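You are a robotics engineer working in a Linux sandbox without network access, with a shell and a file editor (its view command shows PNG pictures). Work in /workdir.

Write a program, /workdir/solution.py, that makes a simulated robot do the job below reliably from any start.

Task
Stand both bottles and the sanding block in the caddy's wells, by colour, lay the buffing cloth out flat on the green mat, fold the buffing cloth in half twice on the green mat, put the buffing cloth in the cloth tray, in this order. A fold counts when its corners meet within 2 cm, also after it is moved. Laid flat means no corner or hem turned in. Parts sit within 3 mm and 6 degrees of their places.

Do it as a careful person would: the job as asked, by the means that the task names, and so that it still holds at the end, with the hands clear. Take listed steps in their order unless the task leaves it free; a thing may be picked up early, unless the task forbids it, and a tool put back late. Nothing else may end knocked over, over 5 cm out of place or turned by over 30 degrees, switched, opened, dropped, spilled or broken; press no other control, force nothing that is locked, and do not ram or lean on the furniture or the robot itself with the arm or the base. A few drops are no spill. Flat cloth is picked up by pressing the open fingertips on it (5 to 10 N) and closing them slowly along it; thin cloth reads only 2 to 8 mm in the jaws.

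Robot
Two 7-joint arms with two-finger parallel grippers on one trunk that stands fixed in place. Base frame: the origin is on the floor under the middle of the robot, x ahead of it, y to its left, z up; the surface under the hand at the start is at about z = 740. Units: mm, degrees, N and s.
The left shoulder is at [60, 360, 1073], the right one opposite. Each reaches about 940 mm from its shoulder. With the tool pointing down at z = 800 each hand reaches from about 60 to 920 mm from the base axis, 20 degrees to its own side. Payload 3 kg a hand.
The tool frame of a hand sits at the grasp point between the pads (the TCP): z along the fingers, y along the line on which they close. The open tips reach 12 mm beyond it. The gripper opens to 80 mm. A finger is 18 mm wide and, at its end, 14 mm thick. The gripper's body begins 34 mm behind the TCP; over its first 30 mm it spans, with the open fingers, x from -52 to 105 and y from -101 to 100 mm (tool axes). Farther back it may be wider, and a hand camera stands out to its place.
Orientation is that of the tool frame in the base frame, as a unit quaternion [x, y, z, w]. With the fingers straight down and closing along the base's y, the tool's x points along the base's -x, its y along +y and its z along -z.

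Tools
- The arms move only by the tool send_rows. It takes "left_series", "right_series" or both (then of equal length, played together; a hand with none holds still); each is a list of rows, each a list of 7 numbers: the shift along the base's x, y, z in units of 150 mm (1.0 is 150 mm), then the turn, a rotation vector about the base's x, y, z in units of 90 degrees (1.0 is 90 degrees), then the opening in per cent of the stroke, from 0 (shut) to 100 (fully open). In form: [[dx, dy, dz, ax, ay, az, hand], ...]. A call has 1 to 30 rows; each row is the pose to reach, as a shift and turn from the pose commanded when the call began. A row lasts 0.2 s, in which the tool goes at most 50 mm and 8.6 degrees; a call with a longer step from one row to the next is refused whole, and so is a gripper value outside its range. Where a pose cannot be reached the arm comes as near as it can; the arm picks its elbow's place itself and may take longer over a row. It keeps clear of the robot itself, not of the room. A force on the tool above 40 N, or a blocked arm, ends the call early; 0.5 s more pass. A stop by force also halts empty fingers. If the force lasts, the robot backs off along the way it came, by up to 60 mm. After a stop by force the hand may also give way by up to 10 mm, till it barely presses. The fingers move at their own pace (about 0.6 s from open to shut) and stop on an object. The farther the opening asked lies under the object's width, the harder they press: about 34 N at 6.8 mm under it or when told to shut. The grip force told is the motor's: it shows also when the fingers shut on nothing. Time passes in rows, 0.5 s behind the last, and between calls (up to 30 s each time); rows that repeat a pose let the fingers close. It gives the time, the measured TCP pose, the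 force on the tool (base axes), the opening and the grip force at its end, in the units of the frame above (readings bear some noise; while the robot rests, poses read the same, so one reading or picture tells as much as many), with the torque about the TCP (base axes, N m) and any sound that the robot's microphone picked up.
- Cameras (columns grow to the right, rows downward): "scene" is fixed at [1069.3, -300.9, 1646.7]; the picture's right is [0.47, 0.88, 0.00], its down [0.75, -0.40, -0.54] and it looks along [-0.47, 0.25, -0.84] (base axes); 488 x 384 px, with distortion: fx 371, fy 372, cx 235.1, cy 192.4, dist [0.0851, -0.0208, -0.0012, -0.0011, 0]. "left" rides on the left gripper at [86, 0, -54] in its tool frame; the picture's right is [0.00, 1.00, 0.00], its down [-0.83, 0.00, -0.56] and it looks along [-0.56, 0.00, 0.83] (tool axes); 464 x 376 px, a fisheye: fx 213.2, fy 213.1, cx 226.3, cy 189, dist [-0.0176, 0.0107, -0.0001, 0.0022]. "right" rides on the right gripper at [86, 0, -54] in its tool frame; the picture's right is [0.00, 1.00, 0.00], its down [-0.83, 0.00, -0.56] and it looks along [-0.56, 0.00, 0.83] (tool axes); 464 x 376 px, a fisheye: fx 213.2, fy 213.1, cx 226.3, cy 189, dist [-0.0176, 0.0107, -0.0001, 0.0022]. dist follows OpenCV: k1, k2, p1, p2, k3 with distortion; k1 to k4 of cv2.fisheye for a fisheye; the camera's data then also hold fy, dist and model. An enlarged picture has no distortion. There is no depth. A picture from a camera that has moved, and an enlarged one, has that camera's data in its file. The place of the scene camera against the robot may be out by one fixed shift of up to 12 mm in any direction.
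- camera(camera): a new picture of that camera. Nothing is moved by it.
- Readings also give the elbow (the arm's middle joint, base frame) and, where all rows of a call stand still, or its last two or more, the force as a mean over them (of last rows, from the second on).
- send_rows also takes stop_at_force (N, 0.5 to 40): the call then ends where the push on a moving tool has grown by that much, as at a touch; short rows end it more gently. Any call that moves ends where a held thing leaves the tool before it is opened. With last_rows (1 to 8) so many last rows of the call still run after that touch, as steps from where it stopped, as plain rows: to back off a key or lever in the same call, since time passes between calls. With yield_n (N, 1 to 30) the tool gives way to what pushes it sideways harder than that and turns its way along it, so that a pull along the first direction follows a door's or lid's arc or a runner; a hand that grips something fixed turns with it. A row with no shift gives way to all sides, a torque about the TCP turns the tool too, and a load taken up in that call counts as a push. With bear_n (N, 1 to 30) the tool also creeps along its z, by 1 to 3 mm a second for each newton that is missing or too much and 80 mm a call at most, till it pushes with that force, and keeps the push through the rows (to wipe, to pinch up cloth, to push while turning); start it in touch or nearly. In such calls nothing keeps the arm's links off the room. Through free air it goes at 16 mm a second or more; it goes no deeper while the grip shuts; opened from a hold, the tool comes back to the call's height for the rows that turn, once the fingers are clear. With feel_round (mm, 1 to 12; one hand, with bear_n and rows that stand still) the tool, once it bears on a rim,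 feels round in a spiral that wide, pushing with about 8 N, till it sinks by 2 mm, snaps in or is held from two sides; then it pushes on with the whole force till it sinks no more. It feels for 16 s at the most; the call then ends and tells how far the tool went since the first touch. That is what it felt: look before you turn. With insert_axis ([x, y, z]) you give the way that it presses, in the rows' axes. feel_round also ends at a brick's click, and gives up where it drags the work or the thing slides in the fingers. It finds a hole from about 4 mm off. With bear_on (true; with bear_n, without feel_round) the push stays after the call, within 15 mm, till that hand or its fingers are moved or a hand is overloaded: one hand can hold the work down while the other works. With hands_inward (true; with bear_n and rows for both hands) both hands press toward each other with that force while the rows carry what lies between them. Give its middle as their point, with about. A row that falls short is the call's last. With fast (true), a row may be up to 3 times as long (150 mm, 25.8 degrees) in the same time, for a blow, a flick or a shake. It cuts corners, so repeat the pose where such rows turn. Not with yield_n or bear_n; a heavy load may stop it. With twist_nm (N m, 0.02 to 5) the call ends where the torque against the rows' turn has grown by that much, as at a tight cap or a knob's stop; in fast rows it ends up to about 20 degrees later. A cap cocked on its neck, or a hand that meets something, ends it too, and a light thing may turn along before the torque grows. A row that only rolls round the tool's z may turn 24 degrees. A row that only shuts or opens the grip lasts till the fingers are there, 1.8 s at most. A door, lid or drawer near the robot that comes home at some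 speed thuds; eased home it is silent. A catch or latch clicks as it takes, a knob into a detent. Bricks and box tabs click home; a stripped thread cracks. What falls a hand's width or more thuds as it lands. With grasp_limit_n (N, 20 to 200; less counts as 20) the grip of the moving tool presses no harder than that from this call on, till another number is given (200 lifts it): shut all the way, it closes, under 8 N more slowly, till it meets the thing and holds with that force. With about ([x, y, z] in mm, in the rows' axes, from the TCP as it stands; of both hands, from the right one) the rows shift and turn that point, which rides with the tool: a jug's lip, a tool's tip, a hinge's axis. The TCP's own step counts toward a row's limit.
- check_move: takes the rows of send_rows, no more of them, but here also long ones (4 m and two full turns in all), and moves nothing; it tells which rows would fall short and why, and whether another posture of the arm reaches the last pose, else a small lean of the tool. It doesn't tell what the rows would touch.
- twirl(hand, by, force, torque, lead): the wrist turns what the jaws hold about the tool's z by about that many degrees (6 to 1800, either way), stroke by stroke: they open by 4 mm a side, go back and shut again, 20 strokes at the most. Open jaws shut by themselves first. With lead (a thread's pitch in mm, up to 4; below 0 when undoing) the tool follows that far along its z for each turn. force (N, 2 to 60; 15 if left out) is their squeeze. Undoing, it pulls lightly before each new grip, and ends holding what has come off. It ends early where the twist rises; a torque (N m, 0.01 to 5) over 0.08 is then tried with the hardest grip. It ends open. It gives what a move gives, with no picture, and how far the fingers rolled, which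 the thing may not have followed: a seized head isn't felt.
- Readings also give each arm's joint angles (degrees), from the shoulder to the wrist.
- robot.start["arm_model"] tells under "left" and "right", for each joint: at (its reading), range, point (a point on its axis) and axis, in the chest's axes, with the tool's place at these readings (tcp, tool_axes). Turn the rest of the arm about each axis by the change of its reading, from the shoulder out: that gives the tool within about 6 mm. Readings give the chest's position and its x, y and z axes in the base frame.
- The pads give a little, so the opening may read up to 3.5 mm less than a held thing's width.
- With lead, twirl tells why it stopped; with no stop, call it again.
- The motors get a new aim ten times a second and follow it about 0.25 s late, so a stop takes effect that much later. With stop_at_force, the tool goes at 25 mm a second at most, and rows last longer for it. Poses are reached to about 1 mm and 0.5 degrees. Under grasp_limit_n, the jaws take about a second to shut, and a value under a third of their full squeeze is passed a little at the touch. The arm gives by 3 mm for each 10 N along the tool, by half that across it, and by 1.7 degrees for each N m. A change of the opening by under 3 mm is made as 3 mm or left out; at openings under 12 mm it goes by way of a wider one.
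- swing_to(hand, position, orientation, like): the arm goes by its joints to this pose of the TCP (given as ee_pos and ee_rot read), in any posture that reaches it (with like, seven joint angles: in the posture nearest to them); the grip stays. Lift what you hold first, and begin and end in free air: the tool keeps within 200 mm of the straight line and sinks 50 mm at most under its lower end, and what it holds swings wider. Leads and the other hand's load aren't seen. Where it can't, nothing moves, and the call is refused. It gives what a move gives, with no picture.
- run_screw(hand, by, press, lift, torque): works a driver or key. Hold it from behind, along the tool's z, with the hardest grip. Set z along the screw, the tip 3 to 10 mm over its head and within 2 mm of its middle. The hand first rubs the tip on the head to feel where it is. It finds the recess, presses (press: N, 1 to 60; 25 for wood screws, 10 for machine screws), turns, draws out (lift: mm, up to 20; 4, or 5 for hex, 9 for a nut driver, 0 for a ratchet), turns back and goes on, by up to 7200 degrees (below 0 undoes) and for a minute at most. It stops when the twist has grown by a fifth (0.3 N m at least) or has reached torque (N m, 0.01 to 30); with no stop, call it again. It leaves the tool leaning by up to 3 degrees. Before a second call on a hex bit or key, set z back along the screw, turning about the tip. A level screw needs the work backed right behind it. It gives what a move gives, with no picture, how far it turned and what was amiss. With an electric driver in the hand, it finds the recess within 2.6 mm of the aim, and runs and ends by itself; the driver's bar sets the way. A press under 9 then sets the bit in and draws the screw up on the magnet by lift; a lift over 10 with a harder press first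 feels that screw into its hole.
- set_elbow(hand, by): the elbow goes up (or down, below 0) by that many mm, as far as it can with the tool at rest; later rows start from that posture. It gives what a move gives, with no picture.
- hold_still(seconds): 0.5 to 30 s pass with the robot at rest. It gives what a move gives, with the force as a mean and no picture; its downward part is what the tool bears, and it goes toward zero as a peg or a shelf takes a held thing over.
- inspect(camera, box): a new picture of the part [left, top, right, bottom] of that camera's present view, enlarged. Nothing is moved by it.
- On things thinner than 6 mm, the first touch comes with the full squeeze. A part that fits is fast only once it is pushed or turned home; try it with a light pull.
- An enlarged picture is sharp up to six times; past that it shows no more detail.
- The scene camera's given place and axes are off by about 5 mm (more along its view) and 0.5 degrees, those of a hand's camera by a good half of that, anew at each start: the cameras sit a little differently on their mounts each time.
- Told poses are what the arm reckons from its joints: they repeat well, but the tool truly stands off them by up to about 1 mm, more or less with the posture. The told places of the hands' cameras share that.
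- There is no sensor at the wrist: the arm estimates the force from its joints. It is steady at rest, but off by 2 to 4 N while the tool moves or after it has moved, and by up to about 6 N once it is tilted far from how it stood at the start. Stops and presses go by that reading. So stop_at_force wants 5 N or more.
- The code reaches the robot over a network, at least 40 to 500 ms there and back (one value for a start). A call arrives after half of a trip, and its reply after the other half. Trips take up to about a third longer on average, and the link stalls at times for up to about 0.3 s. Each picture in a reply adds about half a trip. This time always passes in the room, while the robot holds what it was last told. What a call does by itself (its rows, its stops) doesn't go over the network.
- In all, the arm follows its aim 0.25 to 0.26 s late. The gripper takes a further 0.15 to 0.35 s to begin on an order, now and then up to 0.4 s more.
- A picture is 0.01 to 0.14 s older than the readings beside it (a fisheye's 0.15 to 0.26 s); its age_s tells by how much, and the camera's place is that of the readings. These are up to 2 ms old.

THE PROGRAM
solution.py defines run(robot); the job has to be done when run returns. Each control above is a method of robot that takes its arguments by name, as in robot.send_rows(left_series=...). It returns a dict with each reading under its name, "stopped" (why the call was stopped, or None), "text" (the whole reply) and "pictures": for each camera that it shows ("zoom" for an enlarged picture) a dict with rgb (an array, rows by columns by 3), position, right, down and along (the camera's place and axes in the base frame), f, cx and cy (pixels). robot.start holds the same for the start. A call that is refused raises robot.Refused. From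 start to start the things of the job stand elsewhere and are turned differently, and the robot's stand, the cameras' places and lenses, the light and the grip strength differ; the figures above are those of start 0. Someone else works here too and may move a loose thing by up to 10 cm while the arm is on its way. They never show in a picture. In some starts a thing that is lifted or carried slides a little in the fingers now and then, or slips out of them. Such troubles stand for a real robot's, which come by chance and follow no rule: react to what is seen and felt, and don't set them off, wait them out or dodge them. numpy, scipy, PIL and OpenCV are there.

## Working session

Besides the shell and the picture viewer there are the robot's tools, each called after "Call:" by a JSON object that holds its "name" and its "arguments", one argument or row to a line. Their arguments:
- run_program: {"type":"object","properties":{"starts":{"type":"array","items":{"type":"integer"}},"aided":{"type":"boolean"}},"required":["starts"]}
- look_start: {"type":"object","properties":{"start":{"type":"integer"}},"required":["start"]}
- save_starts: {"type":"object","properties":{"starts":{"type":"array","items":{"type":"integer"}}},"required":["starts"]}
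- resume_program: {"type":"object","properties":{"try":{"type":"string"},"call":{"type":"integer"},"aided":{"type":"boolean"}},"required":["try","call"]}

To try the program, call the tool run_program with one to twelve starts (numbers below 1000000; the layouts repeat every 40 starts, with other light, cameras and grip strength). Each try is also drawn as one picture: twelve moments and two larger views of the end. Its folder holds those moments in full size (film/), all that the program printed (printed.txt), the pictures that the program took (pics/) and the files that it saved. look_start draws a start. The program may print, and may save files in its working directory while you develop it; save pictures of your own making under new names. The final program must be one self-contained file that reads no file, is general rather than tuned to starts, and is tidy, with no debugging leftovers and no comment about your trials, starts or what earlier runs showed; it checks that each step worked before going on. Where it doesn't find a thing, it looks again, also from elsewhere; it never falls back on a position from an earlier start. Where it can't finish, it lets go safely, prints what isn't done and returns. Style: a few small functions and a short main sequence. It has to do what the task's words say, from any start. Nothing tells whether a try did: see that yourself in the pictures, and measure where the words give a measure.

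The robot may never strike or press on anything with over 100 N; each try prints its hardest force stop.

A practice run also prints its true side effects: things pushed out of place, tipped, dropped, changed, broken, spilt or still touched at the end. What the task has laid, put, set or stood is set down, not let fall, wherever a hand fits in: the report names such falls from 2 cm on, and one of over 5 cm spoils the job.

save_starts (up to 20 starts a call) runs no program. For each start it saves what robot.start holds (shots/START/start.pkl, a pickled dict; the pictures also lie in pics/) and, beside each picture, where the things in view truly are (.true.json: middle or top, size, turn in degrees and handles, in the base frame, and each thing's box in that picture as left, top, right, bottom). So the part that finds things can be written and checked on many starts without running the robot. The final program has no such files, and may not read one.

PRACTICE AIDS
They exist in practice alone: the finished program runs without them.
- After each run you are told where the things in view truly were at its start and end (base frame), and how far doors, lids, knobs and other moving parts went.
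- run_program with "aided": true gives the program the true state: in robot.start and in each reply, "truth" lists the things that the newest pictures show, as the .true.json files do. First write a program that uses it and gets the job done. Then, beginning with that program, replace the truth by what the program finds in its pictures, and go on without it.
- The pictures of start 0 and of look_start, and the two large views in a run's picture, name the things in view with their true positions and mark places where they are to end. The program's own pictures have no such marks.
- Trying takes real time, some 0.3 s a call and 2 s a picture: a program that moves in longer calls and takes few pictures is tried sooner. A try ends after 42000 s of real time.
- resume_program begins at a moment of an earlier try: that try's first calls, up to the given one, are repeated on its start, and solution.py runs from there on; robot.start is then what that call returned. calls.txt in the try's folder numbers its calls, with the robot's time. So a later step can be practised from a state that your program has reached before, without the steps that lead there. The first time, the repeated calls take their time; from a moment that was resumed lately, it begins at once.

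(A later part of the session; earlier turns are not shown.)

```bash
cd /workdir; cat src/g_fold.py src/h_main.py
```

```text
# ---------------------------------------------------------------- folding and stowing the cloth

FOLD_GAP, LANDING = 50.0, 36.0      # scoop for the first fold, and how far short of the lower hem it ends
END_GAP, END_DEPTH, END_LANDING = 45.0, 1.9, 28.0       # the same at the end of the once folded cloth
SPINE_GAP, SPINE_DEPTH = 44.0, 3.1                      # scoop at the second crease
NEST = np.array([23.0, 5.0])        # the inner layer gains this much in the second fold, along the first crease and across
SHEAR = np.array([[1], [0.7], [0.25], [0]])             # how far the four layers follow a sliding finger


def seen_near(rig, hand, mat, xy):
    """The points of cloth round a place on the mat, from that place, as the camera of a holding hand shows them."""
    plan = Plan(picture(rig, hand), xy, 70, MAT + 3, 0.7)
    mask = ndimage.binary_opening(cloth_mask(plan, mat), iterations=2)
    return plan.points[mask.ravel(), :2] - xy


def corner_near(rig, hand, mat, xy, back, out):
    """The corner of the lying cloth near a place, whose two edges face these ways."""
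    points = seen_near(rig, hand, mat, xy)
    if len(points) < 500:
        return xy
    points = points[np.linalg.norm(points - points[np.argmax(points @ (out + back))], axis=1) < 30]
    return xy + np.percentile(points @ back, 98) * back + np.percentile(points @ out, 99) * out


def at_edge(spots, outline, inward, gap):
    """The poses of a scoop, each shifted to where the edge truly is in front of its fingers."""
    def shift(xy):
        points = outline[np.abs((outline - xy) @ left_of(inward)) < 13] - xy
        return min(points @ inward, default=SHY - gap) + gap - SHY

    return {h: changed(q, xy=q[:2] + shift(q[:2] + TIP * finger_way(q)[:2]) * inward) for h, q in spots.items()}


def zigzag(start, angle, steps):
    return [pair_poses(start + run * way(angle - 90), MAT + z, angle, WIDTH) for run, z in steps]


def lay_half_over(rig, mat, sheet, start, angle):
    """Lifts the flat cloth by its near hem, lays half of it away from the robot and the other half back on top,
    onto the lower corners as they are seen. Returns those corners."""
    (_, spots), middle = min(((hem_grasp(mat, rig.obstacles, m, unit(sheet.centre - m), WIDTH), m) for m in sheet.middles
                              if m[0] < sheet.centre[0] - 60), key=lambda o: o[0][0])
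    inward = unit(sheet.centre - middle)
    facing = heading(inward) + 90
    lift = zigzag(middle, facing, [(60, 150)]) + swing(middle + 90 * inward, facing, start - 66 * way(angle - 90), angle, MAT + 315, WIDTH)
    require(spots and scoop(rig, at_edge(spots, sheet.outline, inward, FOLD_GAP), inward, HEM_DEPTH, FOLD_GAP) and carry(rig, lift, hold=5)
            and carry(rig, zigzag(start, angle, ((-66, 270), (210, 130), (170, 108), (120, 78))), step=22, hold=1), 'the first fold was not made')
    for steps in ([(LANDING + 30, 62)], [(LANDING + 12, 38), (LANDING, 22)]):
        left, right = (corner_near(rig, h, mat, start + SIDE[h] * HALF * way(angle), way(angle + 90), SIDE[h] * way(angle))
                       for h in HANDS)
        log('  corners', left.round(), right.round(), ((left + right) / 2 - start).round())
        start, angle = (left + right) / 2, heading(left - right)
        require(carry(rig, zigzag(start, angle, steps), step=15, hold=1), 'the first fold was not made')
    let_go(rig, HANDS)
    for end in (1, -1):
        for inset in (13, 36):
            smooth(rig, start + end * (HALF - inset) * way(angle) + 6 * way(angle - 90), way(angle - 90), END_DEPTH)
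    return left, right


def lay_end_over(rig, strip, a, b):
    """Takes the end of the once folded cloth that has corner a by its middle, and lays it onto the one with corner b.
    The opening hand goes on forward as far as there is room, so that the gripped edge does not fall back."""
    def option(hand, flip, tilt):
        q = tipped(pose(start + (END_GAP - SHY) * inward, MAT + 17, yaw_for(hand, strip.centre, heading(inward) + flip), gap=0), tilt * across)
        path = [changed(q, xy=start + run * inward, z=MAT + z)
                for run, z in ((68, 50), (105, 86), (HALF, 100), (195, 88), (norm(b - a) - END_LANDING, 34))]
        return sum(awkwardness(hand, p, rig.obstacles) for p in (scooping(q, inward, END_DEPTH, END_GAP), path[-1])) + tilt, hand, q, path

    inward = unit(b - a)
    across = -left_of(inward) * np.sign(inward[1])
    start = a + 70 * across
    cost, hand, q, path = min(itertools.starmap(option, itertools.product(HANDS, (90, -90), (0, 10, 20))), key=first)
    if not (scoop(rig, at_edge({hand: q}, strip.outline, inward, END_GAP), inward, END_DEPTH, END_GAP)
            and carry(rig, [{hand: p} for p in path], step=18, hold=1, exact=True)):
        return False
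    q = path[-1]
    room = next((run for run in range(45, 0, -5) if clearance(changed(q, xy=q[:2] + run * inward), rig.obstacles) > 6), 0)
    log('RESULT fold2', hand, round(cost), round(norm(q[4:6])), rig.opening(hand), room, '@', rig.robot.calls)
    rig.grip([hand], [16])
    rig.move({hand: [changed(q, xy=q[:2] + t * room * inward, z=q[2] + up, gap=36) for t, up in ((0.6, 2), (1, 22), (1, 70))]}, step=10)
    return True


def draw_into_tray(rig, hand, tray, square, lead, corners):
    """Takes the folded cloth by its second crease, which faces this way, and draws it over the rim into the tray.
    The grip is well away from the open side, where it would pull the layers apart. Returns where that takes some corners."""
    middle = max(square.middles, key=lambda m: m @ lead)
    lead, into = unit(middle - square.centre), SIDE[hand] * tray.axes[1]
    middle = middle - SIDE[hand] * 28 * left_of(lead)
    spots = at_edge({hand: pose(middle, MAT + 17, yaw_for(hand, middle, heading(lead) + 90, 180), gap=0)}, square.outline, -lead, SPINE_GAP)
    q = spots[hand]
    path = [changed(q, z=830)] + [changed(q, xy=tray.at(u, SIDE[hand] * v), z=z, yaw=q[3] + wrap(heading(into) - heading(lead)))
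                                  for u, v, z in ((-14, -110, 830), (16, 7, 830), (25, 40, 800), (30, 61, TRAY_FLOOR + 20))]
    if not (scoop(rig, spots, -lead, SPINE_DEPTH, SPINE_GAP) and carry(rig, [{hand: p} for p in path], step=15, hold=1)):
        return None
    let_go(rig, [hand])
    return put(corners - [*q[:2], MAT], [*path[-1][:2], TRAY_FLOOR, path[-1][3] - q[3]])


def folded_shape(rig, mat, xy, long):
    """The sides of the folded cloth round a place, which must be half as wide as the cloth and this long."""
    view = see_cloth(rig, mat, xy, long / 2 + 62)
    dbg(rig, 's', view)
    quad = Quad(view.outline)
    log('RESULT shape', np.round(quad.spans), round(quad.blunt), round(quad.ragged), 'call', rig.robot.calls)
    require(quad.matches(HALF + 5, long, 32), 'the cloth is not folded in half')
    return quad


def match_pair(rig, strip, corner, aim):
    """Slides an upper corner of the once folded cloth to this offset from the lower one. Returns both."""
    inward, lower = strip.inward(corner), np.array([*corner, MAT + 2])
    for attempt in range(4):
        stack = Stack(rig, corner, inward, MAT)
        if stack.below and norm(stack.below[0] - lower) < 14:
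            lower = stack.below[0]
        shift = (lower - stack.top)[:2] + aim
        if attempt == 3 or norm(shift) < 5 + attempt:
            return np.array([stack.top, lower])
        nudge(rig, stack.top[:2] + 22 * inward, inward, shift, MAT)


def apart(corners):
    return np.linalg.norm(corners[:, None] - corners, axis=2).max()


def match_stack(rig, square, lower, floor):
    """Slides the upper layers at the open corner onto the two lower ones, whose corners are given.
    Returns all four corners, the top one first."""
    inward = square.inward(lower[1, :2])
    for attempt in range(4):
        stack = Stack(rig, lower[1, :2], inward, floor)
        corners = np.array([stack.top, [*stack.below, stack.top][0], *lower])
        shift = min(np.mgrid[-30:31:3, -30:31:3, :1].reshape(3, -1).T, key=lambda s: apart((corners + SHEAR * s)[:, :2]) + 0.25 * norm(s))
        log('RESULT think', round(apart(corners[:, :2])), round(apart(corners)), shift[:2])
        if attempt == 3 or apart(corners[:, :2]) < 11 or norm(shift) < 5:
            require(stack.sure > 0.7, 'a corner of the cloth is turned in')
            return corners
        nudge(rig, stack.top[:2] + 30 * inward, inward, 1.15 * shift[:2], floor)
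        lower = lower + SHEAR[2:] * shift


def require_meeting(corners, limit):
    require(apart(corners) < limit, f'the corners of the folded cloth are {apart(corners):.0f} mm apart')


def fold_once(rig, mat, sheet, side):
    """Folds the flat cloth in half. Returns the corners that meet at each end, those on this side first."""
    a, b = lay_half_over(rig, mat, sheet, mat.at(-166, 20 * side), mat.angle + 90)[::side]
    strip = folded_shape(rig, mat, mat.at(-70, 0), CLOTH)
    nest = NEST @ [unit(b - a), unit(strip.middles[3] - strip.centre)]
    ends = [match_pair(rig, strip, a, nest), match_pair(rig, strip, b, 0)]
    for corners in ends:
        require_meeting(corners, 18)
    return ends


def fold_again(rig, mat, ends):
    """Folds the cloth in half once more, its first end onto the other. Returns the way that the new crease faces."""
    a, b = (corners[1, :2] for corners in ends)
    for _ in range(3):
        strip = folded_shape(rig, mat, mat.at(-70, 0), CLOTH)
        if lay_end_over(rig, strip, a, b):
            square = folded_shape(rig, mat, strip.centre + (b - a) / 4, HALF + 5)
            corners = match_stack(rig, square, ends[1], MAT)
            require_meeting(corners, 19)
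            return square, unit(a - b), corners[2:]
        put_down(rig, mat)
    raise Failed('the second fold was not made')


def stow(rig, mat, tray, square, lead, lower):
    """Puts the folded cloth in the tray, and sets its corners right again."""
    hand = 'left' if mat.local(tray.centre)[1] > 0 else 'right'
    for _ in range(3):
        moved = draw_into_tray(rig, hand, tray, folded_shape(rig, mat, square.centre, HALF + 5), lead, lower)
        if moved is not None:
            square = folded_shape(rig, mat, tray.centre, HALF + 5)
            log('RESULT in tray', (tray.local(square.centre) * [1, SIDE[hand]]).round(), round(tray.inset(square.outline).min()), round(SIDE[hand] * wrap(heading(square.middles[0] - square.middles[2]) - tray.angle, 90)))
            require(tray.inset(square.outline).min() > -6, 'the cloth does not lie in the tray')
            return require_meeting(match_stack(rig, square, moved, TRAY_FLOOR), 19)
        put_down(rig, mat)
    raise Failed('the cloth was not put in the tray')


# ---------------------------------------------------------------- the job

def find_tray(rig, tray, caddy):
    """Looks where the tray stands now, and notes its rim and the caddy as the things to keep clear of."""
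    cam = look_down(rig, nearer_hand(tray.centre), tray.centre, 230)
    tray = find_sheet([cam], 'blue', TRAY_SIZE, TRAY_RIM - 3) or survey(rig, tray)[1]
    rim = [[*tray.at(*p), TRAY_RIM] for t in np.linspace(-105, 105, 15) for edge in (-105, 105) for p in ((t, edge), (edge, t))]
    rig.obstacles = np.vstack([caddy, rim])
    log('tray', (tray.centre - rig.robot.T['cloth tray_top']['top'][:2]).round(), round(wrap(tray.angle - rig.robot.T['cloth tray_top']['yaw'], 90)))
    return tray


def do_cloth(rig, mat, tray, caddy):
    """Spreads the cloth, folds it twice and stows it. Where a step goes wrong, it is spread anew."""
    side, open_corner = int(np.sign(mat.local(tray.centre)[1])), None
    for attempts_left in range(11, -1, -1):
        try:
            tray = find_tray(rig, tray, caddy)
            sheet, open_corner = spread_cloth(rig, mat, tray, open_corner), None
            dbg_flat(rig, mat, sheet, side)
            open_corner = mat.at(-190, -side * HALF)
            ends = fold_once(rig, mat, sheet, side)
            folded = fold_again(rig, mat, ends)
            tray = find_tray(rig, tray, caddy)
            open_corner = tray.at(-HALF / 2, -side * HALF / 2)
            stow(rig, mat, tray, *folded)
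            dbg_done(rig)
            return
        except Failed as problem:
            dbg_failed(rig, problem)
            put_down(rig, mat)
            if not attempts_left:
                raise


def run(robot):
    robot = Spy(robot)  # DBG
    rig = Rig(robot)
    robot.rig = rig  # DBG
    try:
        mat, tray = survey(rig)
        rig.obstacles = caddy = fill_caddy(rig, mat, tray)
        for hand in HANDS:
            mat = measure_mat(rig, hand, mat)
        rig.mat_dbg = (mat.centre, mat.angle, mat.size)  # DBG
        do_cloth(rig, mat, tray, caddy)
    except (Failed, robot.Refused) as problem:
        print('The job is not done:', problem)
    park(rig)
```

```bash
cd /workdir; cat dev/n0.py dev/n3.py dev/q.py dev/k8.py dev/dbg.py; cat dev/b.sh dev/r.sh dev/s3.sh
```

```text
def side_pic(rig,hand,xy,name='v',w=200,h=70,z0=0):
    _n[0]+=1; cv2.imwrite(f'd{_n[0]:02d}_{name}.png',picture(rig,hand,put(box_body(w,w,z0,h),[*xy,MAT,0]))['rgb'][::-1,::-1,::-1])
def setup(robot):
    rig,mat=begin(robot); side=rig.side=int(np.sign(mat.local(rig.tray.centre)[1]))
    strip=folded_shape(rig,mat,mat.at(-70,0),CLOTH); a,b=strip.corners[[3,0]][::side]; C=corners(rig)
    e=unit(b-a); ia=np.argsort(C[:,:2]@e); top,sec=ia[:2]; bot=[i for i in ia[2:] if (i-top)%2][0]; th=[i for i in ia[2:] if i!=bot][0]
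    rig.order=[bot,th,sec,top]; rig.top=[th,sec]
    return rig,mat,strip,C[top,:2],C[bot,:2]
def watch_from(rig,eye,xy,d,dist=300,slant=64):
    v=view_pose([*xy,MAT],dist,yaw_for(eye,xy,heading(d)),slant=slant); rig.move({eye:[changed(v,z=1000),v]})
def watch_from(rig,eye,xy,d,dist=330,slant=44,lean=22):
    v=view_pose([*xy,MAT],dist,yaw_for(eye,xy,heading(d)),lean*d,slant); rig.move({eye:[changed(v,z=1050),v]})
END_INSET,END_WIDTH=16,114
PIN=32; PATH=((105,88),(HALF,108),(200,96),(262,50)); TILT=(0,0,0,0)
def reaching_pair(middle, z, angle, lean=np.zeros(2)):
    for tilt in range(0, 31, 2):
        poses = pair_poses(middle, z, angle, END_WIDTH+8, tilt * np.sign(way(angle)[0]) * way(angle) + lean)
        if all(stretch(h, q) < ARM_SPAN for h, q in poses.items()): break
    lift = max(0, 9 - min(map(body_height, poses.values())))
    return {h: changed(q, z=z + lift) for h, q in poses.items()}
def run(robot):
    rig,mat,strip,a,b=setup(robot); inward=unit(b-a); across=-left_of(inward)*np.sign(inward[1])
    start=a+(END_INSET+END_WIDTH/2)*across; opts=[]
    for nr in HANDS:
        angle=90+wrap(heading(-SIDE[nr]*across)-90)
        spots=pair_poses(start+(END_GAP-SHY)*inward,MAT+17,angle,END_WIDTH)
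        path=[reaching_pair(start+r*inward-4*across,MAT+z,angle,-t*inward) for (r,z),t in zip(PATH,TILT)]
        opts.append((strain(spots,rig.obstacles,True)+strain(path[-1],rig.obstacles,True),nr,spots,path))
    cost,nr,spots,path=min(opts,key=first); far=OTHER[nr]; log('RESULT',nr,round(cost))
    S=lambda n:log('RESULT',n,rig.opening(nr),rig.opening(far),stack(rig,inward,-across))
    spots=at_edge(spots,strip.outline,inward,END_GAP); spots[nr][:2]-=(END_GAP-SHY-PIN)*inward
    touch_down(rig,{h:scooping(q,inward,END_DEPTH,END_GAP) for h,q in spots.items()},3)
    depths={h:level(rig,h,inward) for h in spots}
    def close(h):
        slide(rig,{h:[scooping(spots[h],inward,depths[h],g) for g in np.linspace(END_GAP,12,11)]},1.5); shut(rig,[h])
    close(far); snap(rig,nr,'far',45)
    rig.move({far:[changed(spots[far],xy=spots[far][:2]+15*inward,z=MAT+45)]},step=10,exact=True); snap(rig,nr,'lifted',45); S('lifted')
    close(nr); snap(rig,nr,'shut',45); S('shut')
    for p in path:
        carry(rig,[p],step=18,exact=True); S('up')
    snap(rig,nr,'up',60); rig.grip(HANDS,[16,30]); snap(rig,nr,'open',60); S('open')
    rig.move({h:[changed(q,xy=q[:2]+35*inward,z=q[2]+up,gap=30) for up in (5,90)] for h,q in path[-1].items()},step=10)
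    park(rig,[far]); watch_from(rig,nr,b-70*inward+30*across,unit(across-0.5*inward),330)
    side_pic(rig,nr,b-75*inward+60*across,'rel',140,30); S('rel')

def begin(robot,m=None):
    robot=Spy(robot); rig=Rig(robot); robot.rig=rig
    t=truth(robot.start,'green mat'); mat=Rect(t['top'],wrap(t['yaw'],90),MAT_SIZE); rig.mat_dbg=(mat.centre,mat.angle,mat.size)
    t=truth(robot.start,'cloth tray','top'); rig.tray=Rect(t['top'],t['yaw'],(210,210)); robot.keep(robot.start); rig.obstacles=fake_obstacles(rig,mat,rig.tray)
    return rig,mat
def fake_obstacles(rig,mat,tray):
    T=rig.robot.T; parts=make_parts(); sd=-np.sign(mat.local(tray.centre)[1]); caddy=np.array([*mat.at(-70*sd,270*sd),BENCH,mat.angle+90+90*sd])
    P=[put(p.shape.skin,p.seat(caddy)) for p in parts]+[put(p.shape.skin,[*T[p.name]['centre'][:2],BENCH,T[p.name]['yaw']]) for p in parts if p.name in T]
    P.append([[*tray.at(*p),TRAY_RIM] for t in np.linspace(-105,105,15) for e in (-105,105) for p in ((t,e),(e,t))])
    return np.vstack(P)
def state(rig,mat,name,xy=None,half=200):
    v=see_cloth(rig,mat,mat.at(-50,0) if xy is None else xy,half); dbg(rig,name,v); return Quad(v.outline)
def dbg_side(rig,xy,half=90):
    hand=nearer_hand(xy); _n[0]+=1; cv2.imwrite(f'd{_n[0]:02d}_s.png',picture(rig,hand,put(box_body(2*half,2*half,0,25),[*xy,MAT,0]))['rgb'][::-1,::-1,::-1])
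def stack(rig,e,o):
    C=corners(rig)[rig.order]; return ' '.join(f'{(c-C[0])[:2]@e:.0f},{(c-C[0])[:2]@o:.0f},{c[2]-C[0][2]:.0f}' for c in C[1:])+f' => {spread_of(rig)}'
def dbg_stack(rig,cams,corner,inward,floor,found):
    _n[0]+=1; C=corners(rig); side=rig.side; e,o=(way(heading(-inward)+s*side*45) for s in (1,-1))
    near=np.linalg.norm(C[:,:2]-corner,axis=1)<130; kind='tray' if floor>MAT else 'square' if near.sum()>2 else 'strip'
    if kind=='strip':
        e,o=(e,o) if o[0]<e[0] else (-o,e); top=list(rig.top); low=[i for i in range(4) if i not in top]; f=lambda i:C[i,:2]@e
        rig.order=[max(low,key=f),max(top,key=f),min(top,key=f),min(low,key=f)]
    O=rig.order; ids=O if kind!='strip' else O[:2] if near[O[0]] else O[:1:-1]; base=C[ids[0]]
    F=lambda c:f'{(c-base)[:2]@e:.0f},{(c-base)[:2]@o:.0f},{c[2]-base[2]:.0f}'
    pickle.dump(dict(cams=cams,cam=cams[1],c=corner,inward=inward,C=C,order=O,ids=ids,floor=floor,e=e,o=o),open(f'c{_n[0]:03d}_{kind}.pkl','wb'))
    log('RESULT',kind+('' if kind!='strip' else 'B' if ids[0]==O[0] else 'A'),' '.join(F(C[i]) for i in ids[1:]),'=%d/%d'%spread_of(rig) if kind!='strip' else '','| given',F(np.r_[corner,base[2]])[:-2],'seen',' '.join(f'{F(t)}({100*s:.0f})' for s,t in found[::-1]),'@',rig.robot.calls)
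def cycle(rig,mat,tray,sheet):
    side=rig.side=int(np.sign(mat.local(tray.centre)[1])); rig.top=np.argsort(corners(rig)[:,0])[:2]
    ends=fold_once(rig,mat,sheet,side); rig.open_corner=ends[1][0,:2]
    square,lead=fold_again(rig,mat,ends); rig.open_corner=tray.at(-70,-70*side)
    stow(rig,mat,tray,square,lead); log('RESULT DONE',spread_of(rig))
BUDGET=0
class TimeUp(Failed): pass
def dbg_flat(rig,mat,sheet,side):
    rig.side=side; rig.top=np.argsort(corners(rig)[:,:2]@(sheet.middles[1]-sheet.middles[3]))[:2]
    log('RESULT flat',np.round(sheet.spans),round(sheet.blunt),round(sheet.ragged),rig.truth_cloth['lies_open'],rig.truth_cloth['top_z'],'call',rig.robot.calls,'real',round(time.time()-_T0))
def dbg_done(rig):
    log('RESULT DONE',spread_of(rig),'real',round(time.time()-_T0))
    if time.time()-_T0<BUDGET: raise Failed('again')
def dbg_failed(rig,problem):
    log('RESULT FAILED',problem,'real',round(time.time()-_T0))
    if time.time()-_T0>BUDGET: raise Failed('time')
def dbg_ridge(rig,mat,strip,away): log('RESULT ridge @',rig.robot.calls)
def dbg_clamp(rig,away):
    snap(rig,min(HANDS,key=lambda h:rig.pos(h)[:2]@away),'clamp',45); log('RESULT clamp',[rig.opening(h) for h in HANDS],'@',rig.robot.calls)
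def dbg_smooth(rig,view,quad):
    if time.time()-_T0>BUDGET+1300: raise Failed('time')
    if quad.matches(CLOTH - 6, CLOTH - 6, 32): log('RESULT smooth',len(flaws(view,quad)),f'curl {view.curls().max():.2f} area {view.area/CLOTH**2:.3f}',round(quad.blunt),round(quad.ragged),rig.truth_cloth['lies_open'],rig.truth_cloth['top_z'],f'd{_n[0]}','@',rig.robot.calls)
def require(c,p):
    if not c and ('apart' in p or 'turned in' in p): log('RESULT WOULD FAIL',p)
    elif not c: raise Failed(p)


import pickle, time
_n = [0]
_T0 = time.time()
def log(*a):
    with open('log.txt', 'a') as f: print(*a, file=f)
def truth(r, name, key=None):
    for t in r.get('truth', []):
        if t['name'] == name and (key is None or key in t): return t
def dbg(rig, name, view=None):
    _n[0] += 1; n = f'd{_n[0]:02d}_{name}'
    if view is None:
        c = np.mean([rig.pos(h) for h in HANDS if rig.aim[h][6] < 1] or [np.array([650, 0, 800])], 0)
        r = rig.robot.inspect(camera='scene', box=_box(rig, put(box_body(340, 340, 742, c[2] + 30), [c[0], c[1], 0, 0])))
        cv2.imwrite(n + '.png', r['pictures']['zoom']['rgb'][:, :, ::-1]); t = truth(r, 'buffing cloth')
    else:
        t = rig.__dict__.get('truth_cloth')
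        pickle.dump((view.plan.cam, t, view.plan.origin + view.plan.x.shape[0] * view.plan.grain / 2, rig.__dict__.get('mat_dbg')), open(n + '.pkl', 'wb'))
    log(n, 't', rig.read['t'], 'call', rig.robot.calls, [rig.opening(h) for h in HANDS], t and np.array(t['own_corners']).astype(int).tolist(), t and t['lies_open'])
def _box(rig, pts):
    uv = project(rig.robot.start['pictures']['scene'], pts)
    return [int(v) for v in (*np.clip(uv.min(0), 0, [450, 350]), *np.clip(uv.max(0), 30, [488, 384]))]
class Spy:
    """counts calls, logs stops, keeps the truth"""
    def __init__(s, robot):
        s._r = robot; s.start = robot.start; s.Refused = robot.Refused; s.calls = 0; s.rig = None; s.T = {}; s.keep(robot.start)
        if 'scene' not in s.start.get('pictures', {}) or 'left' not in s.start['pictures'] or 'right' not in s.start['pictures']:
            s.start = dict(s.start); s.start['pictures'] = {}
            for c in ('scene', 'left', 'right'):
                r = robot.camera(camera=c); s.start['pictures'][c] = r['pictures'][c]; s.calls += 1
                s.start['truth'] = s.start.get('truth', []) + r.get('truth', [])
            if 'left_ee_pos' not in s.start:
                r = robot.hold_still(seconds=0.5); s.calls += 1
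                s.start.update({k: v for k, v in r.items() if k not in ('pictures', 'truth')})
    def keep(s, r):
        for t in r.get('truth', []): s.T[t['name'] + ('_top' if 'top' in t else '')] = t
    def __getattr__(s, name):
        f = getattr(s._r, name)
        def g(**kw):
            r = f(**kw); s.calls += 1
            if r.get('stopped'): log('  STOP call', s.calls, r["stopped"][:230])
            if name == 'send_rows':
                extra = [l for l in r['text'].split('\n') if not l.startswith(('t:', 'left_', 'right_', 'chest', 'left joints', 'right joints', 'stop'))]
                if extra: log('  call', s.calls, ' | '.join(extra)[:260])
            if s.rig is not None and truth(r, 'buffing cloth'): s.rig.truth_cloth = truth(r, 'buffing cloth')
            s.last = r; s.keep(r)
            return r
        return g
def dbg_pic(rig, name):
    _n[0] += 1; n = f'p{_n[0]:02d}_{name}'
    (k, cam), = rig.robot.last['pictures'].items()
    pickle.dump((cam, dict(rig.robot.T), {k: v for k, v in rig.read.items() if k not in ('pictures', 'truth')}, dict(rig.mount)), open(n + '.pkl', 'wb'))
    log(n, 't', rig.read['t'], 'call', rig.robot.calls, [rig.read[h + '_joint angles'] for h in HANDS if rig.pos(h)[2] < 1100])
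def snap(rig, hand, name, half=60):
    _n[0] += 1; n = f'd{_n[0]:02d}_{name}'
    cam = picture(rig, hand, put(box_body(2*half, 2*half, -half, half/2), [*rig.pos(hand), rig.aim[hand][3]]) if half else None)
    cv2.imwrite(n + '.png', cam['rgb'][::-1, ::-1, ::-1]); t = truth(rig.robot.last, 'buffing cloth')
    log(n, 'call', rig.robot.calls, [rig.opening(h) for h in HANDS], [rig.pos(h).round().tolist() for h in HANDS], t and np.array(t['own_corners']).astype(int).tolist())
def corners(rig):
    return np.array(rig.robot.T['buffing cloth']['own_corners'])
def dbg_near(rig, plan, mask):
    _n[0] += 1; n = f'd{_n[0]:02d}_near'; im = plan.rgb[:, :, ::-1].copy()
    im[mask & ~ndimage.binary_erosion(mask)] = 255
    t = truth(rig.robot.last, 'buffing cloth')
    for k in (t['own_corners'] if t else []): cv2.circle(im, tuple(((np.array(k[:2]) - plan.origin) / plan.grain).astype(int).tolist()), 2, (255, 0, 255), 1)
    cv2.circle(im, (100, 100), 17, (255, 255, 0), 1)
    cv2.imwrite(n + '.png', im); log(n, 'call', rig.robot.calls, [rig.opening(h) for h in HANDS], t and np.array(t['own_corners']).astype(int).tolist())
def spread_of(rig):
    if 'buffing cloth' not in rig.robot.T: return None
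    C = corners(rig); D = C[:, None] - C; return round(float(np.linalg.norm(D[..., :2], axis=2).max())), round(float(np.linalg.norm(D, axis=2).max()))
#!/bin/bash
cd /workdir; cat $(ls src/[a-y]*.py) dev/dbg.py "$@" > solution.py; python3 -c "import solution"
#!/bin/bash
for d in runs/$1_start*; do echo -n "== ${d#*start} $(grep -c '  -> ' $d/log.txt)r "; grep -E 'RESULT (flat|strip|fold2|square|tray|FAILED)' $d/log.txt | sed -e 's/RESULT //' -e 's/\(=.*\) | given \([^ ]*\).*/\1 g\2/; s/ | given.*//' -e 's/flat.* \(0\.[0-9]*\|1\.0\) .* call \([0-9]*\).*/F\1@\2/' -e 's/strip//' -e 's/square/SQ/' -e 's/^tray/T/' -e 's/ real.*//' | cut -c1-90 | tr '\n' ';' | sed -e 's/ ;/;/g'; echo; done
#!/bin/bash
d=$(ls -d runs/*/ | sort | tail -1); grep -E "${1:-RESULT}" $d/log.txt | grep -v 'changed by as much' | sed -e 's/RESULT //' | cut -c1-150
python3 dev/vs.py $(ls $d/d*.png $d/c*.pkl 2>/dev/null | sed 's#//#/#' | awk -F/ '{n=substr($3,2)+0; print n, $0}' | sort -n | cut -d' ' -f2 | tail -${LAST:-12})
```

```bash
cd /workdir; cat src/b_see.py src/d1_clothsee.py src/d2_stack.py
```

```text
# ---------------------------------------------------------------- cameras

def project(cam, points):
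    d = np.atleast_2d(np.asarray(points, float)) - cam['position']
    x, y, z = d @ cam['right'], d @ cam['down'], d @ cam['along']
    k = cam.get('dist')
    if k is not None and cam.get('model') == 'fisheye':
        r = np.hypot(x, y) + 1e-9
        t = np.arctan2(r, z)
        scale = t * np.polyval([k[3], k[2], k[1], k[0], 1], t * t) / r
        a, b = x * scale, y * scale
    else:
        a, b = x / np.maximum(z, 1), y / np.maximum(z, 1)
        if k is not None:
            r2 = np.minimum(a * a + b * b, 2.0)
            scale = np.polyval([k[4], k[1], k[0], 1], r2)
            a, b = (a * scale + 2 * k[2] * a * b + k[3] * (r2 + 2 * a * a),
                    b * scale + k[2] * (r2 + 2 * b * b) + 2 * k[3] * a * b)
    return np.stack([cam['f'] * a + cam['cx'], cam.get('fy', cam['f']) * b + cam['cy']], 1)


def turned(cam, turn, position):
    return dict(cam, position=position, **{a: turn.apply(np.array(cam[a])) for a in ('right', 'down', 'along')})


def remounted(cam, mount):
    """A hand's camera shifted (mm) and turned (degrees) in the tool's axes."""
    shift, turn = cam['tool'].apply(np.reshape(mount, (2, 3)))
    return turned(cam, Rot.from_rotvec(turn, degrees=True), cam['position'] + shift)


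def picture(rig, hand, points=None):
    """A picture of a hand's camera; with points, an enlarged one of the part that holds them."""
    if points is None:
        cam = rig.robot.camera(camera=hand)['pictures'][hand]
    else:
        start = rig.robot.start
        whole = turned(start['pictures'][hand], rig.rot(hand) * Rot.from_quat(start[hand + '_ee_rot']).inv(),
                       rig.pos(hand) + rig.rot(hand).apply(LENS))
        size, uv = np.array(whole['rgb'].shape[1::-1]), project(whole, points)
        low, high = np.clip(uv.min(0), 0, size - 24), np.clip(uv.max(0) + 1, 24, size)
        box = [int(v) for v in (*low, *np.maximum(high, low + 24))]
        cam = rig.robot.inspect(camera=hand, box=box)['pictures']['zoom']
    return remounted(dict(cam, tool=rig.rot(hand)), rig.mount[hand])


def view_pose(target, distance, yaw, lean=(0, 0), slant=18):
    """A pose from which the hand's camera sees the target at this slant against the fingers."""
    q = pose((0, 0), 0, yaw, lean)
    sight = np.array([-np.sin(np.radians(slant)), 0, np.cos(np.radians(slant))])
    q[:3] = np.asarray(target) - tool_rot(q).apply(LENS + distance * sight)
    return q


def hsv(rgb):
    """Hue in degrees, saturation and value from 0 to 1."""
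    return cv2.split(cv2.cvtColor(rgb.astype(np.float32) / 255, cv2.COLOR_RGB2HSV))


class Plan:
    """A picture laid onto a level plane: a square map round a point."""

    def __init__(self, cam, centre, half, z, grain=1.0):
        self.cam, self.grain, self.origin = cam, grain, np.asarray(centre[:2], float) - half
        steps = np.arange(0, 2 * half, grain)
        self.x, self.y = np.meshgrid(self.origin[0] + steps, self.origin[1] + steps)
        self.points = np.stack([self.x.ravel(), self.y.ravel(), np.full(self.x.size, z)], 1)
        uv = project(cam, self.points).astype(np.float32).reshape(*self.x.shape, 2)
        height, width = cam['rgb'].shape[:2]
        self.seen = (uv[..., 0] >= 0) & (uv[..., 0] <= width - 1) & (uv[..., 1] >= 0) & (uv[..., 1] <= height - 1)
        self.rgb = cv2.remap(cam['rgb'], uv, None, cv2.INTER_LINEAR)

    def place(self, pixels):
        return self.origin + np.asarray(pixels, float).reshape(-1, 2) * self.grain

    def sample(self, image, xy):
        return ndimage.map_coordinates(image, ((np.atleast_2d(xy) - self.origin) / self.grain).T[::-1],
                                       order=1, mode='nearest')


# ---------------------------------------------------------------- finding rigid things

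def box_body(length, width, low, high):
    return np.array([[a * length / 2, b * width / 2, z] for a in (-1, 1) for b in (-1, 1) for z in (low, high)])


def round_body(diameter, low, high):
    return np.array([[*way(a) * diameter / 2, z] for a in range(0, 360, 10) for z in (low, high)])


def put(body, place):
    """A body's points at a place: x, y, z and the turn about the vertical."""
    c, s = way(place[3])
    return body @ np.array([[c, s, 0], [-s, c, 0], [0, 0, 1]]) + place[:3]


def colour_mask(rgb, colour):
    hue, sat, val = hsv(cv2.GaussianBlur(rgb, (0, 0), 0.6))
    if colour == 'dark':
        return (val < 0.16) | ((val < 0.68) & (sat < np.maximum(0.2, 0.75 - 1.2 * val)))
    if colour == 'yellow':      # pale in the light, a deep brown in the shade
        return (hue > np.minimum(16 + 28 * val, 33)) & (hue < 70) & (sat > np.clip(1.5 - hue / 50, 0.35, 0.72)) & (val > 0.1)
    middle, spread, least = {'green': (135, 45, 0.25), 'blue': (215, 25, 0.3), 'red': (354, 17, 0.45)}[colour]
    return (np.abs(wrap(hue - middle)) < spread) & (sat > least) & (val > 0.08)


def find_edges(cam, mask, body, place, reach, count=64):
    """Follows a convex body's silhouette and finds the border of its colour within reach (mm) of it.
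    Returns the body's points, and for each the line in the picture that it should fall on, scaled to mm."""
    uv = project(cam, put(body, place))
    hull = cv2.convexHull(uv.astype(np.float32), returnPoints=False)[:, 0]
    hull = np.r_[hull, hull[0]]
    sides = np.diff(uv[hull], axis=0)
    run = np.r_[0, np.cumsum(np.linalg.norm(sides, axis=1))]
    marks = (np.arange(count) + 0.5) * run[-1] / count
    own = np.stack([np.interp(marks, run, c) for c in body[hull].T], 1)
    normal = sides[np.searchsorted(run, marks) - 1][:, ::-1] * [1, -1]
    normal /= np.linalg.norm(normal, axis=1, keepdims=True)
    scale = norm(put(body, place).mean(0) - cam['position']) / cam['f']
    steps = np.arange(-reach / scale - 2, reach / scale + 2, 0.5)
    between = steps[:-1] + 0.25
    start = project(cam, put(own, place))
    lines = (start[:, None] + steps[:, None] * normal[:, None]).astype(np.float32)
    inside = cv2.remap(mask.astype(np.float32), lines, None, cv2.INTER_LINEAR, borderMode=cv2.BORDER_REPLICATE) > 0.5
    border = inside[:, :-1] & ~inside[:, 1:] & (np.abs(between) <= reach / scale)
    nearest = between[np.where(border, np.abs(between), np.inf).argmin(1)]
    shades = cv2.remap(cam['rgb'].astype(np.float32), lines, None, cv2.INTER_LINEAR)
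    weight = ((np.diff(shades, axis=1) ** 2).sum(2) + 1e-6) * (np.abs(between - nearest[:, None]) <= 1.5)
    offset = (normal * start).sum(1) + weight @ between / weight.sum(1)
    found = border.any(1)
    return own[found], scale * normal[found], scale * offset[found]


def fit(views, place, reaches=(12, 6, 3), with_mount=False):
    """Fits bodies that share one place to pictures, if asked together with the camera's mount.
    views: (camera, mask, body). Returns the place, the share of the silhouettes found there, and the mount."""
    views = [(cam, ndimage.binary_fill_holes(mask), body) for cam, mask, body in views]
    trust = np.array([1e-3, 1e-3, 1e-2, 0.5, 0.5, 0.5, 5, 5, 5])[:9 if with_mount else 3]

    def unpack(x):
        cams = [remounted(cam, x[3:]) if with_mount else cam for cam, _, _ in views]
        return np.asarray(place, float) + [x[0], x[1], 0, x[2]], cams

    def misfit(x):
        at, cams = unpack(x)
        return np.concatenate([(project(cam, put(own, at)) * normal).sum(1) - offset
                               for cam, (own, normal, offset) in zip(cams, edges)])

    x = np.zeros(len(trust))
    for reach in reaches:
        at, cams = unpack(x)
        edges = [find_edges(cam, mask, body, at, reach) for cam, (_, mask, body) in zip(cams, views)]
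        x = optimize.least_squares(lambda x: np.r_[trust * x, np.arctan(misfit(x) * 2 / reach) * reach / 2],
                                   x, max_nfev=20).x
    at, cams = unpack(x)
    tolerance = max(1.5, 1.3 * norm(at[:3] - cams[0]['position']) / cams[0]['f'])
    return at, (np.abs(misfit(x)) < tolerance).sum() / (64 * len(views)), x[3:]


def find_sheet(cams, colour, size, z):
    """A rectangular patch of one colour and about this size, from the camera that is nearest to it."""
    found = []
    for cam in cams:
        plan = Plan(cam, (680, 0), 800, z, 2.5)
        mask = ndimage.binary_opening(colour_mask(plan.rgb, colour), iterations=3)
        for contour in cv2.findContours(mask.astype(np.uint8), cv2.RETR_EXTERNAL, cv2.CHAIN_APPROX_SIMPLE)[0]:
            points = plan.place(contour).astype(np.float32)
            centre, sides, angle = cv2.minAreaRect(points)
            if max(abs(s / size - 1) for s in sides) < 0.14 and cv2.contourArea(points) > 0.6 * size ** 2:
                found.append((norm(centre - cam['position'][:2]), Rect(centre, angle, sides)))
    return min(found, key=lambda f: f[0])[1] if found else None


def survey(rig, last_tray=None):
    """Finds the mat and the tray from high above. A tray that the cloth hides is taken to stand where it was last seen."""
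    mat = tray = None
    for x, y in ((520, 330), (610, 240), (450, 390)):
        rig.move({h: [changed(rig.aim[h], z=CLEAR), pose((x, SIDE[h] * y), CLEAR)] for h in HANDS}, hold=1)
        cams = [picture(rig, h) for h in HANDS]
        mat = mat or find_sheet(cams, 'green', 380, MAT)
        tray = tray or find_sheet(cams, 'blue', TRAY_SIZE, TRAY_RIM - 6)
        if last_tray or (mat and tray):
            return mat, tray or last_tray
    raise Failed('the tray was not found' if mat else 'the mat was not found')


# ---------------------------------------------------------------- seeing the cloth

def cloth_mask(plan, mat):
    """The largest orange patch of a map; on the mat, all that is not green belongs to it."""
    hue, sat, val = hsv(cv2.GaussianBlur(plan.rgb, (0, 0), 0.7))
    hue = np.where((val > 0.97) & (hue > 30), np.maximum(hue - 14, 30), hue)      # clipped red looks yellower
    orange = np.where((hue > 8) & (hue < 40) & (val > 0.08) & plan.seen, sat - 0.015 * (hue - 30), 0)
    labels, count = ndimage.label(ndimage.binary_closing(ndimage.binary_opening(orange > 0.62, iterations=2), iterations=5))
    if not count:
        return labels > 0
    core = labels == 1 + np.argmax(np.bincount(labels.ravel())[1:])
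    inset = mat.inset(plan.points[:, :2]).reshape(hue.shape)
    green = ndimage.binary_opening((hue > 90) & (hue < 190) & (sat > 0.25) & (inset > -12))
    on_mat = np.zeros(hue.shape, np.uint8)
    if green.any():
        cv2.fillConvexPoly(on_mat, cv2.convexHull(cv2.findNonZero(green.astype(np.uint8))), 1)
    on_mat = ndimage.binary_erosion(on_mat, iterations=2) | (inset > 10)
    pale = on_mat & ((hue < 70) | (hue > 340)) & (val > 0.12) & (sat > 0.12) & plan.seen
    return ndimage.binary_fill_holes(ndimage.binary_dilation(core, iterations=40, mask=pale | (orange > 0.56)))


def outline_of(plan, mask):
    """The mask's border, anticlockwise, a point every millimetre."""
    found = cv2.findContours(mask.astype(np.uint8), cv2.RETR_EXTERNAL, cv2.CHAIN_APPROX_NONE)[0]
    points = ndimage.gaussian_filter1d(plan.place(max(found, key=len)), 1.5, axis=0, mode='wrap')
    if cv2.contourArea(points.astype(np.float32), True) < 0:
        points = points[::-1]
    points = np.vstack([points, points[:1]])
    run = np.r_[0, np.cumsum(np.linalg.norm(np.diff(points, axis=0), axis=1))]
    return np.stack([np.interp(np.arange(0, run[-1]), run, c) for c in points.T], 1)


def fit_line(points):
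    middle = points.mean(0)
    direction = np.linalg.svd(points - middle, full_matrices=False)[2][0]
    return middle, direction * np.sign(direction @ (points[-1] - points[0]))


def straight_run(points, slack=3.5):
    """How many of the points, from the first on, lie along one line."""
    count = 25
    while count + 5 < len(points):
        middle, direction = fit_line(points[6:count + 5])
        if np.abs((points[6:count + 5] - middle) @ left_of(direction)).max() > slack + count / 100:
            break
        count += 5
    return count


class Corner:
    """A convex point of the outline, with the two edges that leave it."""

    def __init__(self, view, index, sharpness):
        ring = np.roll(view.outline, -index, axis=0)
        self.tip, self.sharpness = ring[0], sharpness
        self.sides = (ring, np.roll(ring[::-1], 1, axis=0))
        self.lengths = [straight_run(side[:340]) for side in self.sides]
        self.ways = [fit_line(side[6:min(n, 70)])[1] for side, n in zip(self.sides, self.lengths)]
        self.angle = (heading(self.ways[1]) - heading(self.ways[0])) % 360
        self.inward = unit(self.ways[0] + self.ways[1])
        self.lights = [np.roll(view.light, -index)[::sign] for sign in (1, -1)]
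        self.light = [light[8:max(n - 15, 25)].mean() for light, n in zip(self.lights, self.lengths)]
        self.doubt = min(60, 2 * max(0, abs(self.angle - 90) - 6, sharpness - 105) + 600 * max(0, 0.92 - min(self.light)))


class ClothView:
    """The cloth as seen from above."""

    def __init__(self, plan, mat):
        self.plan, self.mask = plan, cloth_mask(plan, mat)
        self.area = self.mask.sum() * plan.grain ** 2
        if self.area < 3000:
            raise Failed('the cloth is not in view')
        self.centre = np.array([plan.x[self.mask].mean(), plan.y[self.mask].mean()])
        self.outline = outline_of(plan, self.mask)
        self.whole = ndimage.binary_erosion(plan.seen, iterations=8)[self.mask].all()
        ahead, behind = (np.roll(self.outline, n, axis=0) - self.outline for n in (-14, 14))
        chord = ahead - behind
        self.normal = chord[:, ::-1] * [1, -1] / np.linalg.norm(chord, axis=1, keepdims=True)
        value = cv2.GaussianBlur(plan.rgb[..., 1].astype(np.float32), (0, 0), 1.5)
        near, far = (plan.sample(value, self.outline + d * self.normal) for d in (6, 22))
        self.light = np.clip(near / np.maximum(far, 1), 0, 1.02)
        angle = np.degrees(np.arctan2(behind[:, 1], behind[:, 0]) - np.arctan2(ahead[:, 1], ahead[:, 0])) % 360
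        sharp = (angle == ndimage.minimum_filter1d(angle, 25, mode='wrap')) & (angle < 145)
        self.corners = [Corner(self, i, angle[i]) for i in np.flatnonzero(sharp)]

    def curls(self):
        """How unevenly the cloth is lit just inside each point of its outline, as it is where a hem rolls up."""
        green, inner = self.plan.rgb[..., 1], ndimage.binary_erosion(self.mask, iterations=3).astype(np.float32)
        fine, broad = (cv2.GaussianBlur(green * inner, (0, 0), s) / (cv2.GaussianBlur(inner, (0, 0), s) + 1e-6) for s in (2, 25))
        band = np.array([self.plan.sample(fine / (broad + 1), self.outline - d * self.normal) for d in range(4, 23, 3)])
        return ndimage.uniform_filter1d(np.maximum(band.max(0), 1) - band.min(0), 11, mode='wrap')


class Quad:
    """Four straight sides fitted to an outline; the corners run anticlockwise from the near right one."""

    def __init__(self, outline):
        box = Rect(*np.array(cv2.minAreaRect(outline.astype(np.float32)), object)[[0, 2, 1]])
        corners = np.array([box.at(*(box.size / 2 * s)) for s in ((-1, -1), (1, -1), (1, 1), (-1, 1))])
        normals, offsets = [], []
        for a, b in zip(corners, np.roll(corners, -1, axis=0)):
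            along, across = (outline - (a + b) / 2) @ unit(b - a), (outline - a) @ left_of(unit(b - a))
            near = outline[(np.abs(along) < 0.36 * norm(b - a)) & (across < 35)]
            point, direction = fit_line(near if len(near) > 0.4 * norm(b - a) else np.array([a, b]))
            normals.append(left_of(direction))
            offsets.append(left_of(direction) @ point)
        self.corners = np.array([np.linalg.lstsq([normals[i - 1], normals[i]], [offsets[i - 1], offsets[i]])[0]
                                 for i in range(4)])
        self.outline, self.centre = outline, self.corners.mean(0)
        self.middles = (self.corners + np.roll(self.corners, -1, axis=0)) / 2
        self.spans = sorted(np.linalg.norm(self.middles[:2] - self.middles[2:], axis=1))
        self.blunt = max(np.linalg.norm(outline - c, axis=1).min() for c in self.corners)
        self.ragged = max(abs(cv2.pointPolygonTest(self.corners.astype(np.float32), p, True)) for p in outline[::3])
        log('  quad', self.corners.round().astype(int).tolist(), np.round(self.spans), round(self.blunt, 1), round(self.ragged, 1))

    def inward(self, xy):
        """The way into the cloth from the corner that is nearest to a point."""
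        corners = np.roll(self.corners, -np.linalg.norm(self.corners - xy, axis=1).argmin(), axis=0)
        return unit(unit(corners[1] - corners[0]) + unit(corners[3] - corners[0]))

    def matches(self, short, long, slack):
        return max(*np.abs(np.subtract(self.spans, (short, long))), self.blunt, self.ragged) < slack


def look_down(rig, hand, xy, half, turn=0, height=1.9):
    """An enlarged picture of the bench round a point, taken from above."""
    out = outward(hand, xy)
    for lean in range(-12, 40, 4):
        q = view_pose([*xy, MAT], max(height * half, 320), heading(out) - SIDE[hand] * turn, (lean + turn / 5) * out)
        if stretch(hand, q) < ARM_SPAN:
            break
    make_way(rig, hand)
    rig.move({hand: [changed(rig.aim[hand], z=max(rig.aim[hand][2], 950)), q]}, hold=1)
    rig.settle(hand)
    return picture(rig, hand, put(box_body(2 * half, 2 * half, 0, 0), [*xy, MAT, q[3]]))


def measure_mat(rig, hand, mat):
    """Views the mat from three sides, which also tells how the camera sits on the hand."""
    cams = [look_down(rig, hand, mat.centre, 260, *view) for view in ((150, 1.7), (75, 1.3), (0, 1.9))]
    views = [(cam, colour_mask(cam['rgb'], 'green'), box_body(*MAT_SIZE, 0, MAT - BENCH)) for cam in cams]
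    place, share, mount = fit(views, [*mat.centre, BENCH, mat.angle], (16, 8, 4, 2), with_mount=True)
    log('mat', hand, place.round(1).tolist(), round(share, 2), mount.round(2).tolist())
    if share < 0.5:
        return mat
    rig.mount[hand] += mount
    return Rect(place, place[3], MAT_SIZE)


def see_cloth(rig, mat, xy, half=235):
    return ClothView(Plan(look_down(rig, nearer_hand(xy), xy, half), xy, half + 40, MAT + 2), mat)


def find_cloth(rig, mat, tray):
    """A view of the whole cloth; it is looked for on the mat first, then round it."""
    for xy in (mat.at(-30, 0), tray.centre, mat.at(-230, 0), 2 * mat.centre - tray.centre, mat.at(150, 0)):
        try:
            view = see_cloth(rig, mat, xy)
            return view if view.whole else see_cloth(rig, mat, view.centre, 270)
        except Failed:
            continue
    raise Failed('the cloth was not found')


# ---------------------------------------------------------------- seeing the layers at a corner

def hem_map(cam, corner, inward, floor):
    """A map of a corner with its tip toward the last row: the places, and how much each looks like a hem,
    which is a step from lit cloth down into shade."""
    across, along = np.meshgrid(np.arange(-55, 55, 0.5), np.arange(85, -30, -0.5))
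    places = corner + across[..., None] * left_of(inward) + along[..., None] * inward
    uv = project(cam, np.c_[places.reshape(-1, 2), np.full(along.size, floor)]).astype(np.float32).reshape(places.shape)
    red, green, blue = cv2.split(cv2.remap(cam['rgb'].astype(np.float32), uv, None, cv2.INTER_LINEAR, borderMode=cv2.BORDER_REPLICATE))
    light = np.log(0.6 * red + 0.4 * green + 12)
    light -= cv2.GaussianBlur(light, (0, 0), 4) / 2
    down, aside = (ndimage.gaussian_filter(light, 0.8, order) for order in ((1, 0), (0, 1)))
    cloth = ndimage.maximum_filter1d((red > 1.22 * green) & (red > 1.5 * blue), 7, axis=0)
    return places, np.clip(np.hypot(1.4 * down, aside) / 0.04 - 0.3, 0, 1) * (cloth & (down < 0.3 * np.abs(aside)))


def follow_hems(gain):
    """For each cell, the score of the best path that slopes down to it from the first column, and its last step."""
    steps = np.arange(-2, 7)[:, None]
    cost = np.where(steps < 1, 0.28, 0.02) * (steps - 1) ** 2
    scores, taken = [np.zeros(len(gain))], []
    for column in gain.T:
        options = np.pad(scores[-1], 6)[np.arange(len(gain)) + 6 - steps] - 0.03 * cost
        scores.append(0.03 * column + 0.97 * options.max(0))
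        taken.append(steps[options.argmax(0), 0])
    return np.array(scores[1:]).T, np.array(taken).T


def trace_corner(gain):
    """The two hems that best meet in a corner: their score, the corner's cell, and their row in each column."""
    left, right = follow_hems(gain), [m[:, ::-1] for m in follow_hems(gain[:, ::-1])]
    score = np.sqrt(left[0].clip(0) * right[0].clip(0))
    cell = np.unravel_index(score.argmax(), score.shape)
    rows = np.full(gain.shape[1], cell[0])
    for (_, taken), onward, end in ((left, -1, 0), (right, 1, len(rows) - 1)):
        for k in range(cell[1], end, onward):
            rows[k + onward] = np.clip(rows[k] - taken[rows[k], k], 0, len(gain) - 1)
    tip = ndimage.gaussian_filter1d(rows * 1.0, 2).argmax()
    return score[cell], (rows[tip], tip), rows


def peel(cam, corner, inward, floor):
    """The scores and the seeming places of the corners of the three highest layers in a picture."""
    places, hems = hem_map(cam, corner, inward, floor)
    rows, covered = np.arange(len(hems))[:, None], 0
    for _ in range(3):
        passed = ndimage.shift(np.cumsum(np.clip(2 * hems - 0.6, 0, 1), axis=0), (5, 0), order=0)
        score, cell, path = trace_corner(np.maximum(hems * (0.6 + 0.4 * np.exp(-passed / 1.5)), covered))
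        yield score, np.array([*places[cell], floor])
        hems = hems * np.maximum.accumulate((rows > path + 12) | ((rows >= path) & (hems < 0.3)), axis=0)
        covered = 0.45 * (np.abs(rows - path) <= 2)


def look_at_corner(rig, corner, inward, slant):
    """An enlarged picture of a corner of the folded cloth from outside it, at a slant that shows its layers."""
    hand, xy = nearer_hand(corner), corner + 30 * inward
    q = view_pose([*xy, MAT], 320, yaw_for(hand, xy, heading(inward)), slant=slant)
    make_way(rig, hand)
    rig.move({hand: [changed(rig.aim[hand], z=max(rig.aim[hand][2], 930)), changed(q, z=max(q[2], 930)), q]}, hold=1)
    return picture(rig, hand, put(box_body(120, 120, 0, 20), [*xy, MAT, heading(inward) + 45]))


class Stack:
    """The corners of the two highest layers at a corner of the folded cloth, and the outermost tip below them.
    Two pictures tell how high each one is."""

    def __init__(self, rig, corner, inward, floor):
        cams = [look_at_corner(rig, corner, inward, slant) for slant in (30, 48)]
        found = []
        for layer in zip(*(peel(cam, corner, inward, floor) for cam in cams)):
            scores, tips = map(np.array, zip(*layer))
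            rays = np.array([(cam['position'] - tip) / (cam['position'][2] - floor) for cam, tip in zip(cams, tips)])
            parallax = rays[1] - rays[0]
            height = np.clip(((tips[0] - tips[1]) @ parallax + 0.3) / (parallax @ parallax + 0.05), 1, 30)
            tips += height * rays
            found.append((scores[1] - 0.04 * max(0, norm(tips[0] - tips[1]) - 3), tips.mean(0)))
        (self.sure, self.top), self.below = found[0], [tip for score, tip in found[1:] if score > 0.72]
        dbg_stack(rig, cams, corner, inward, floor, found)
```

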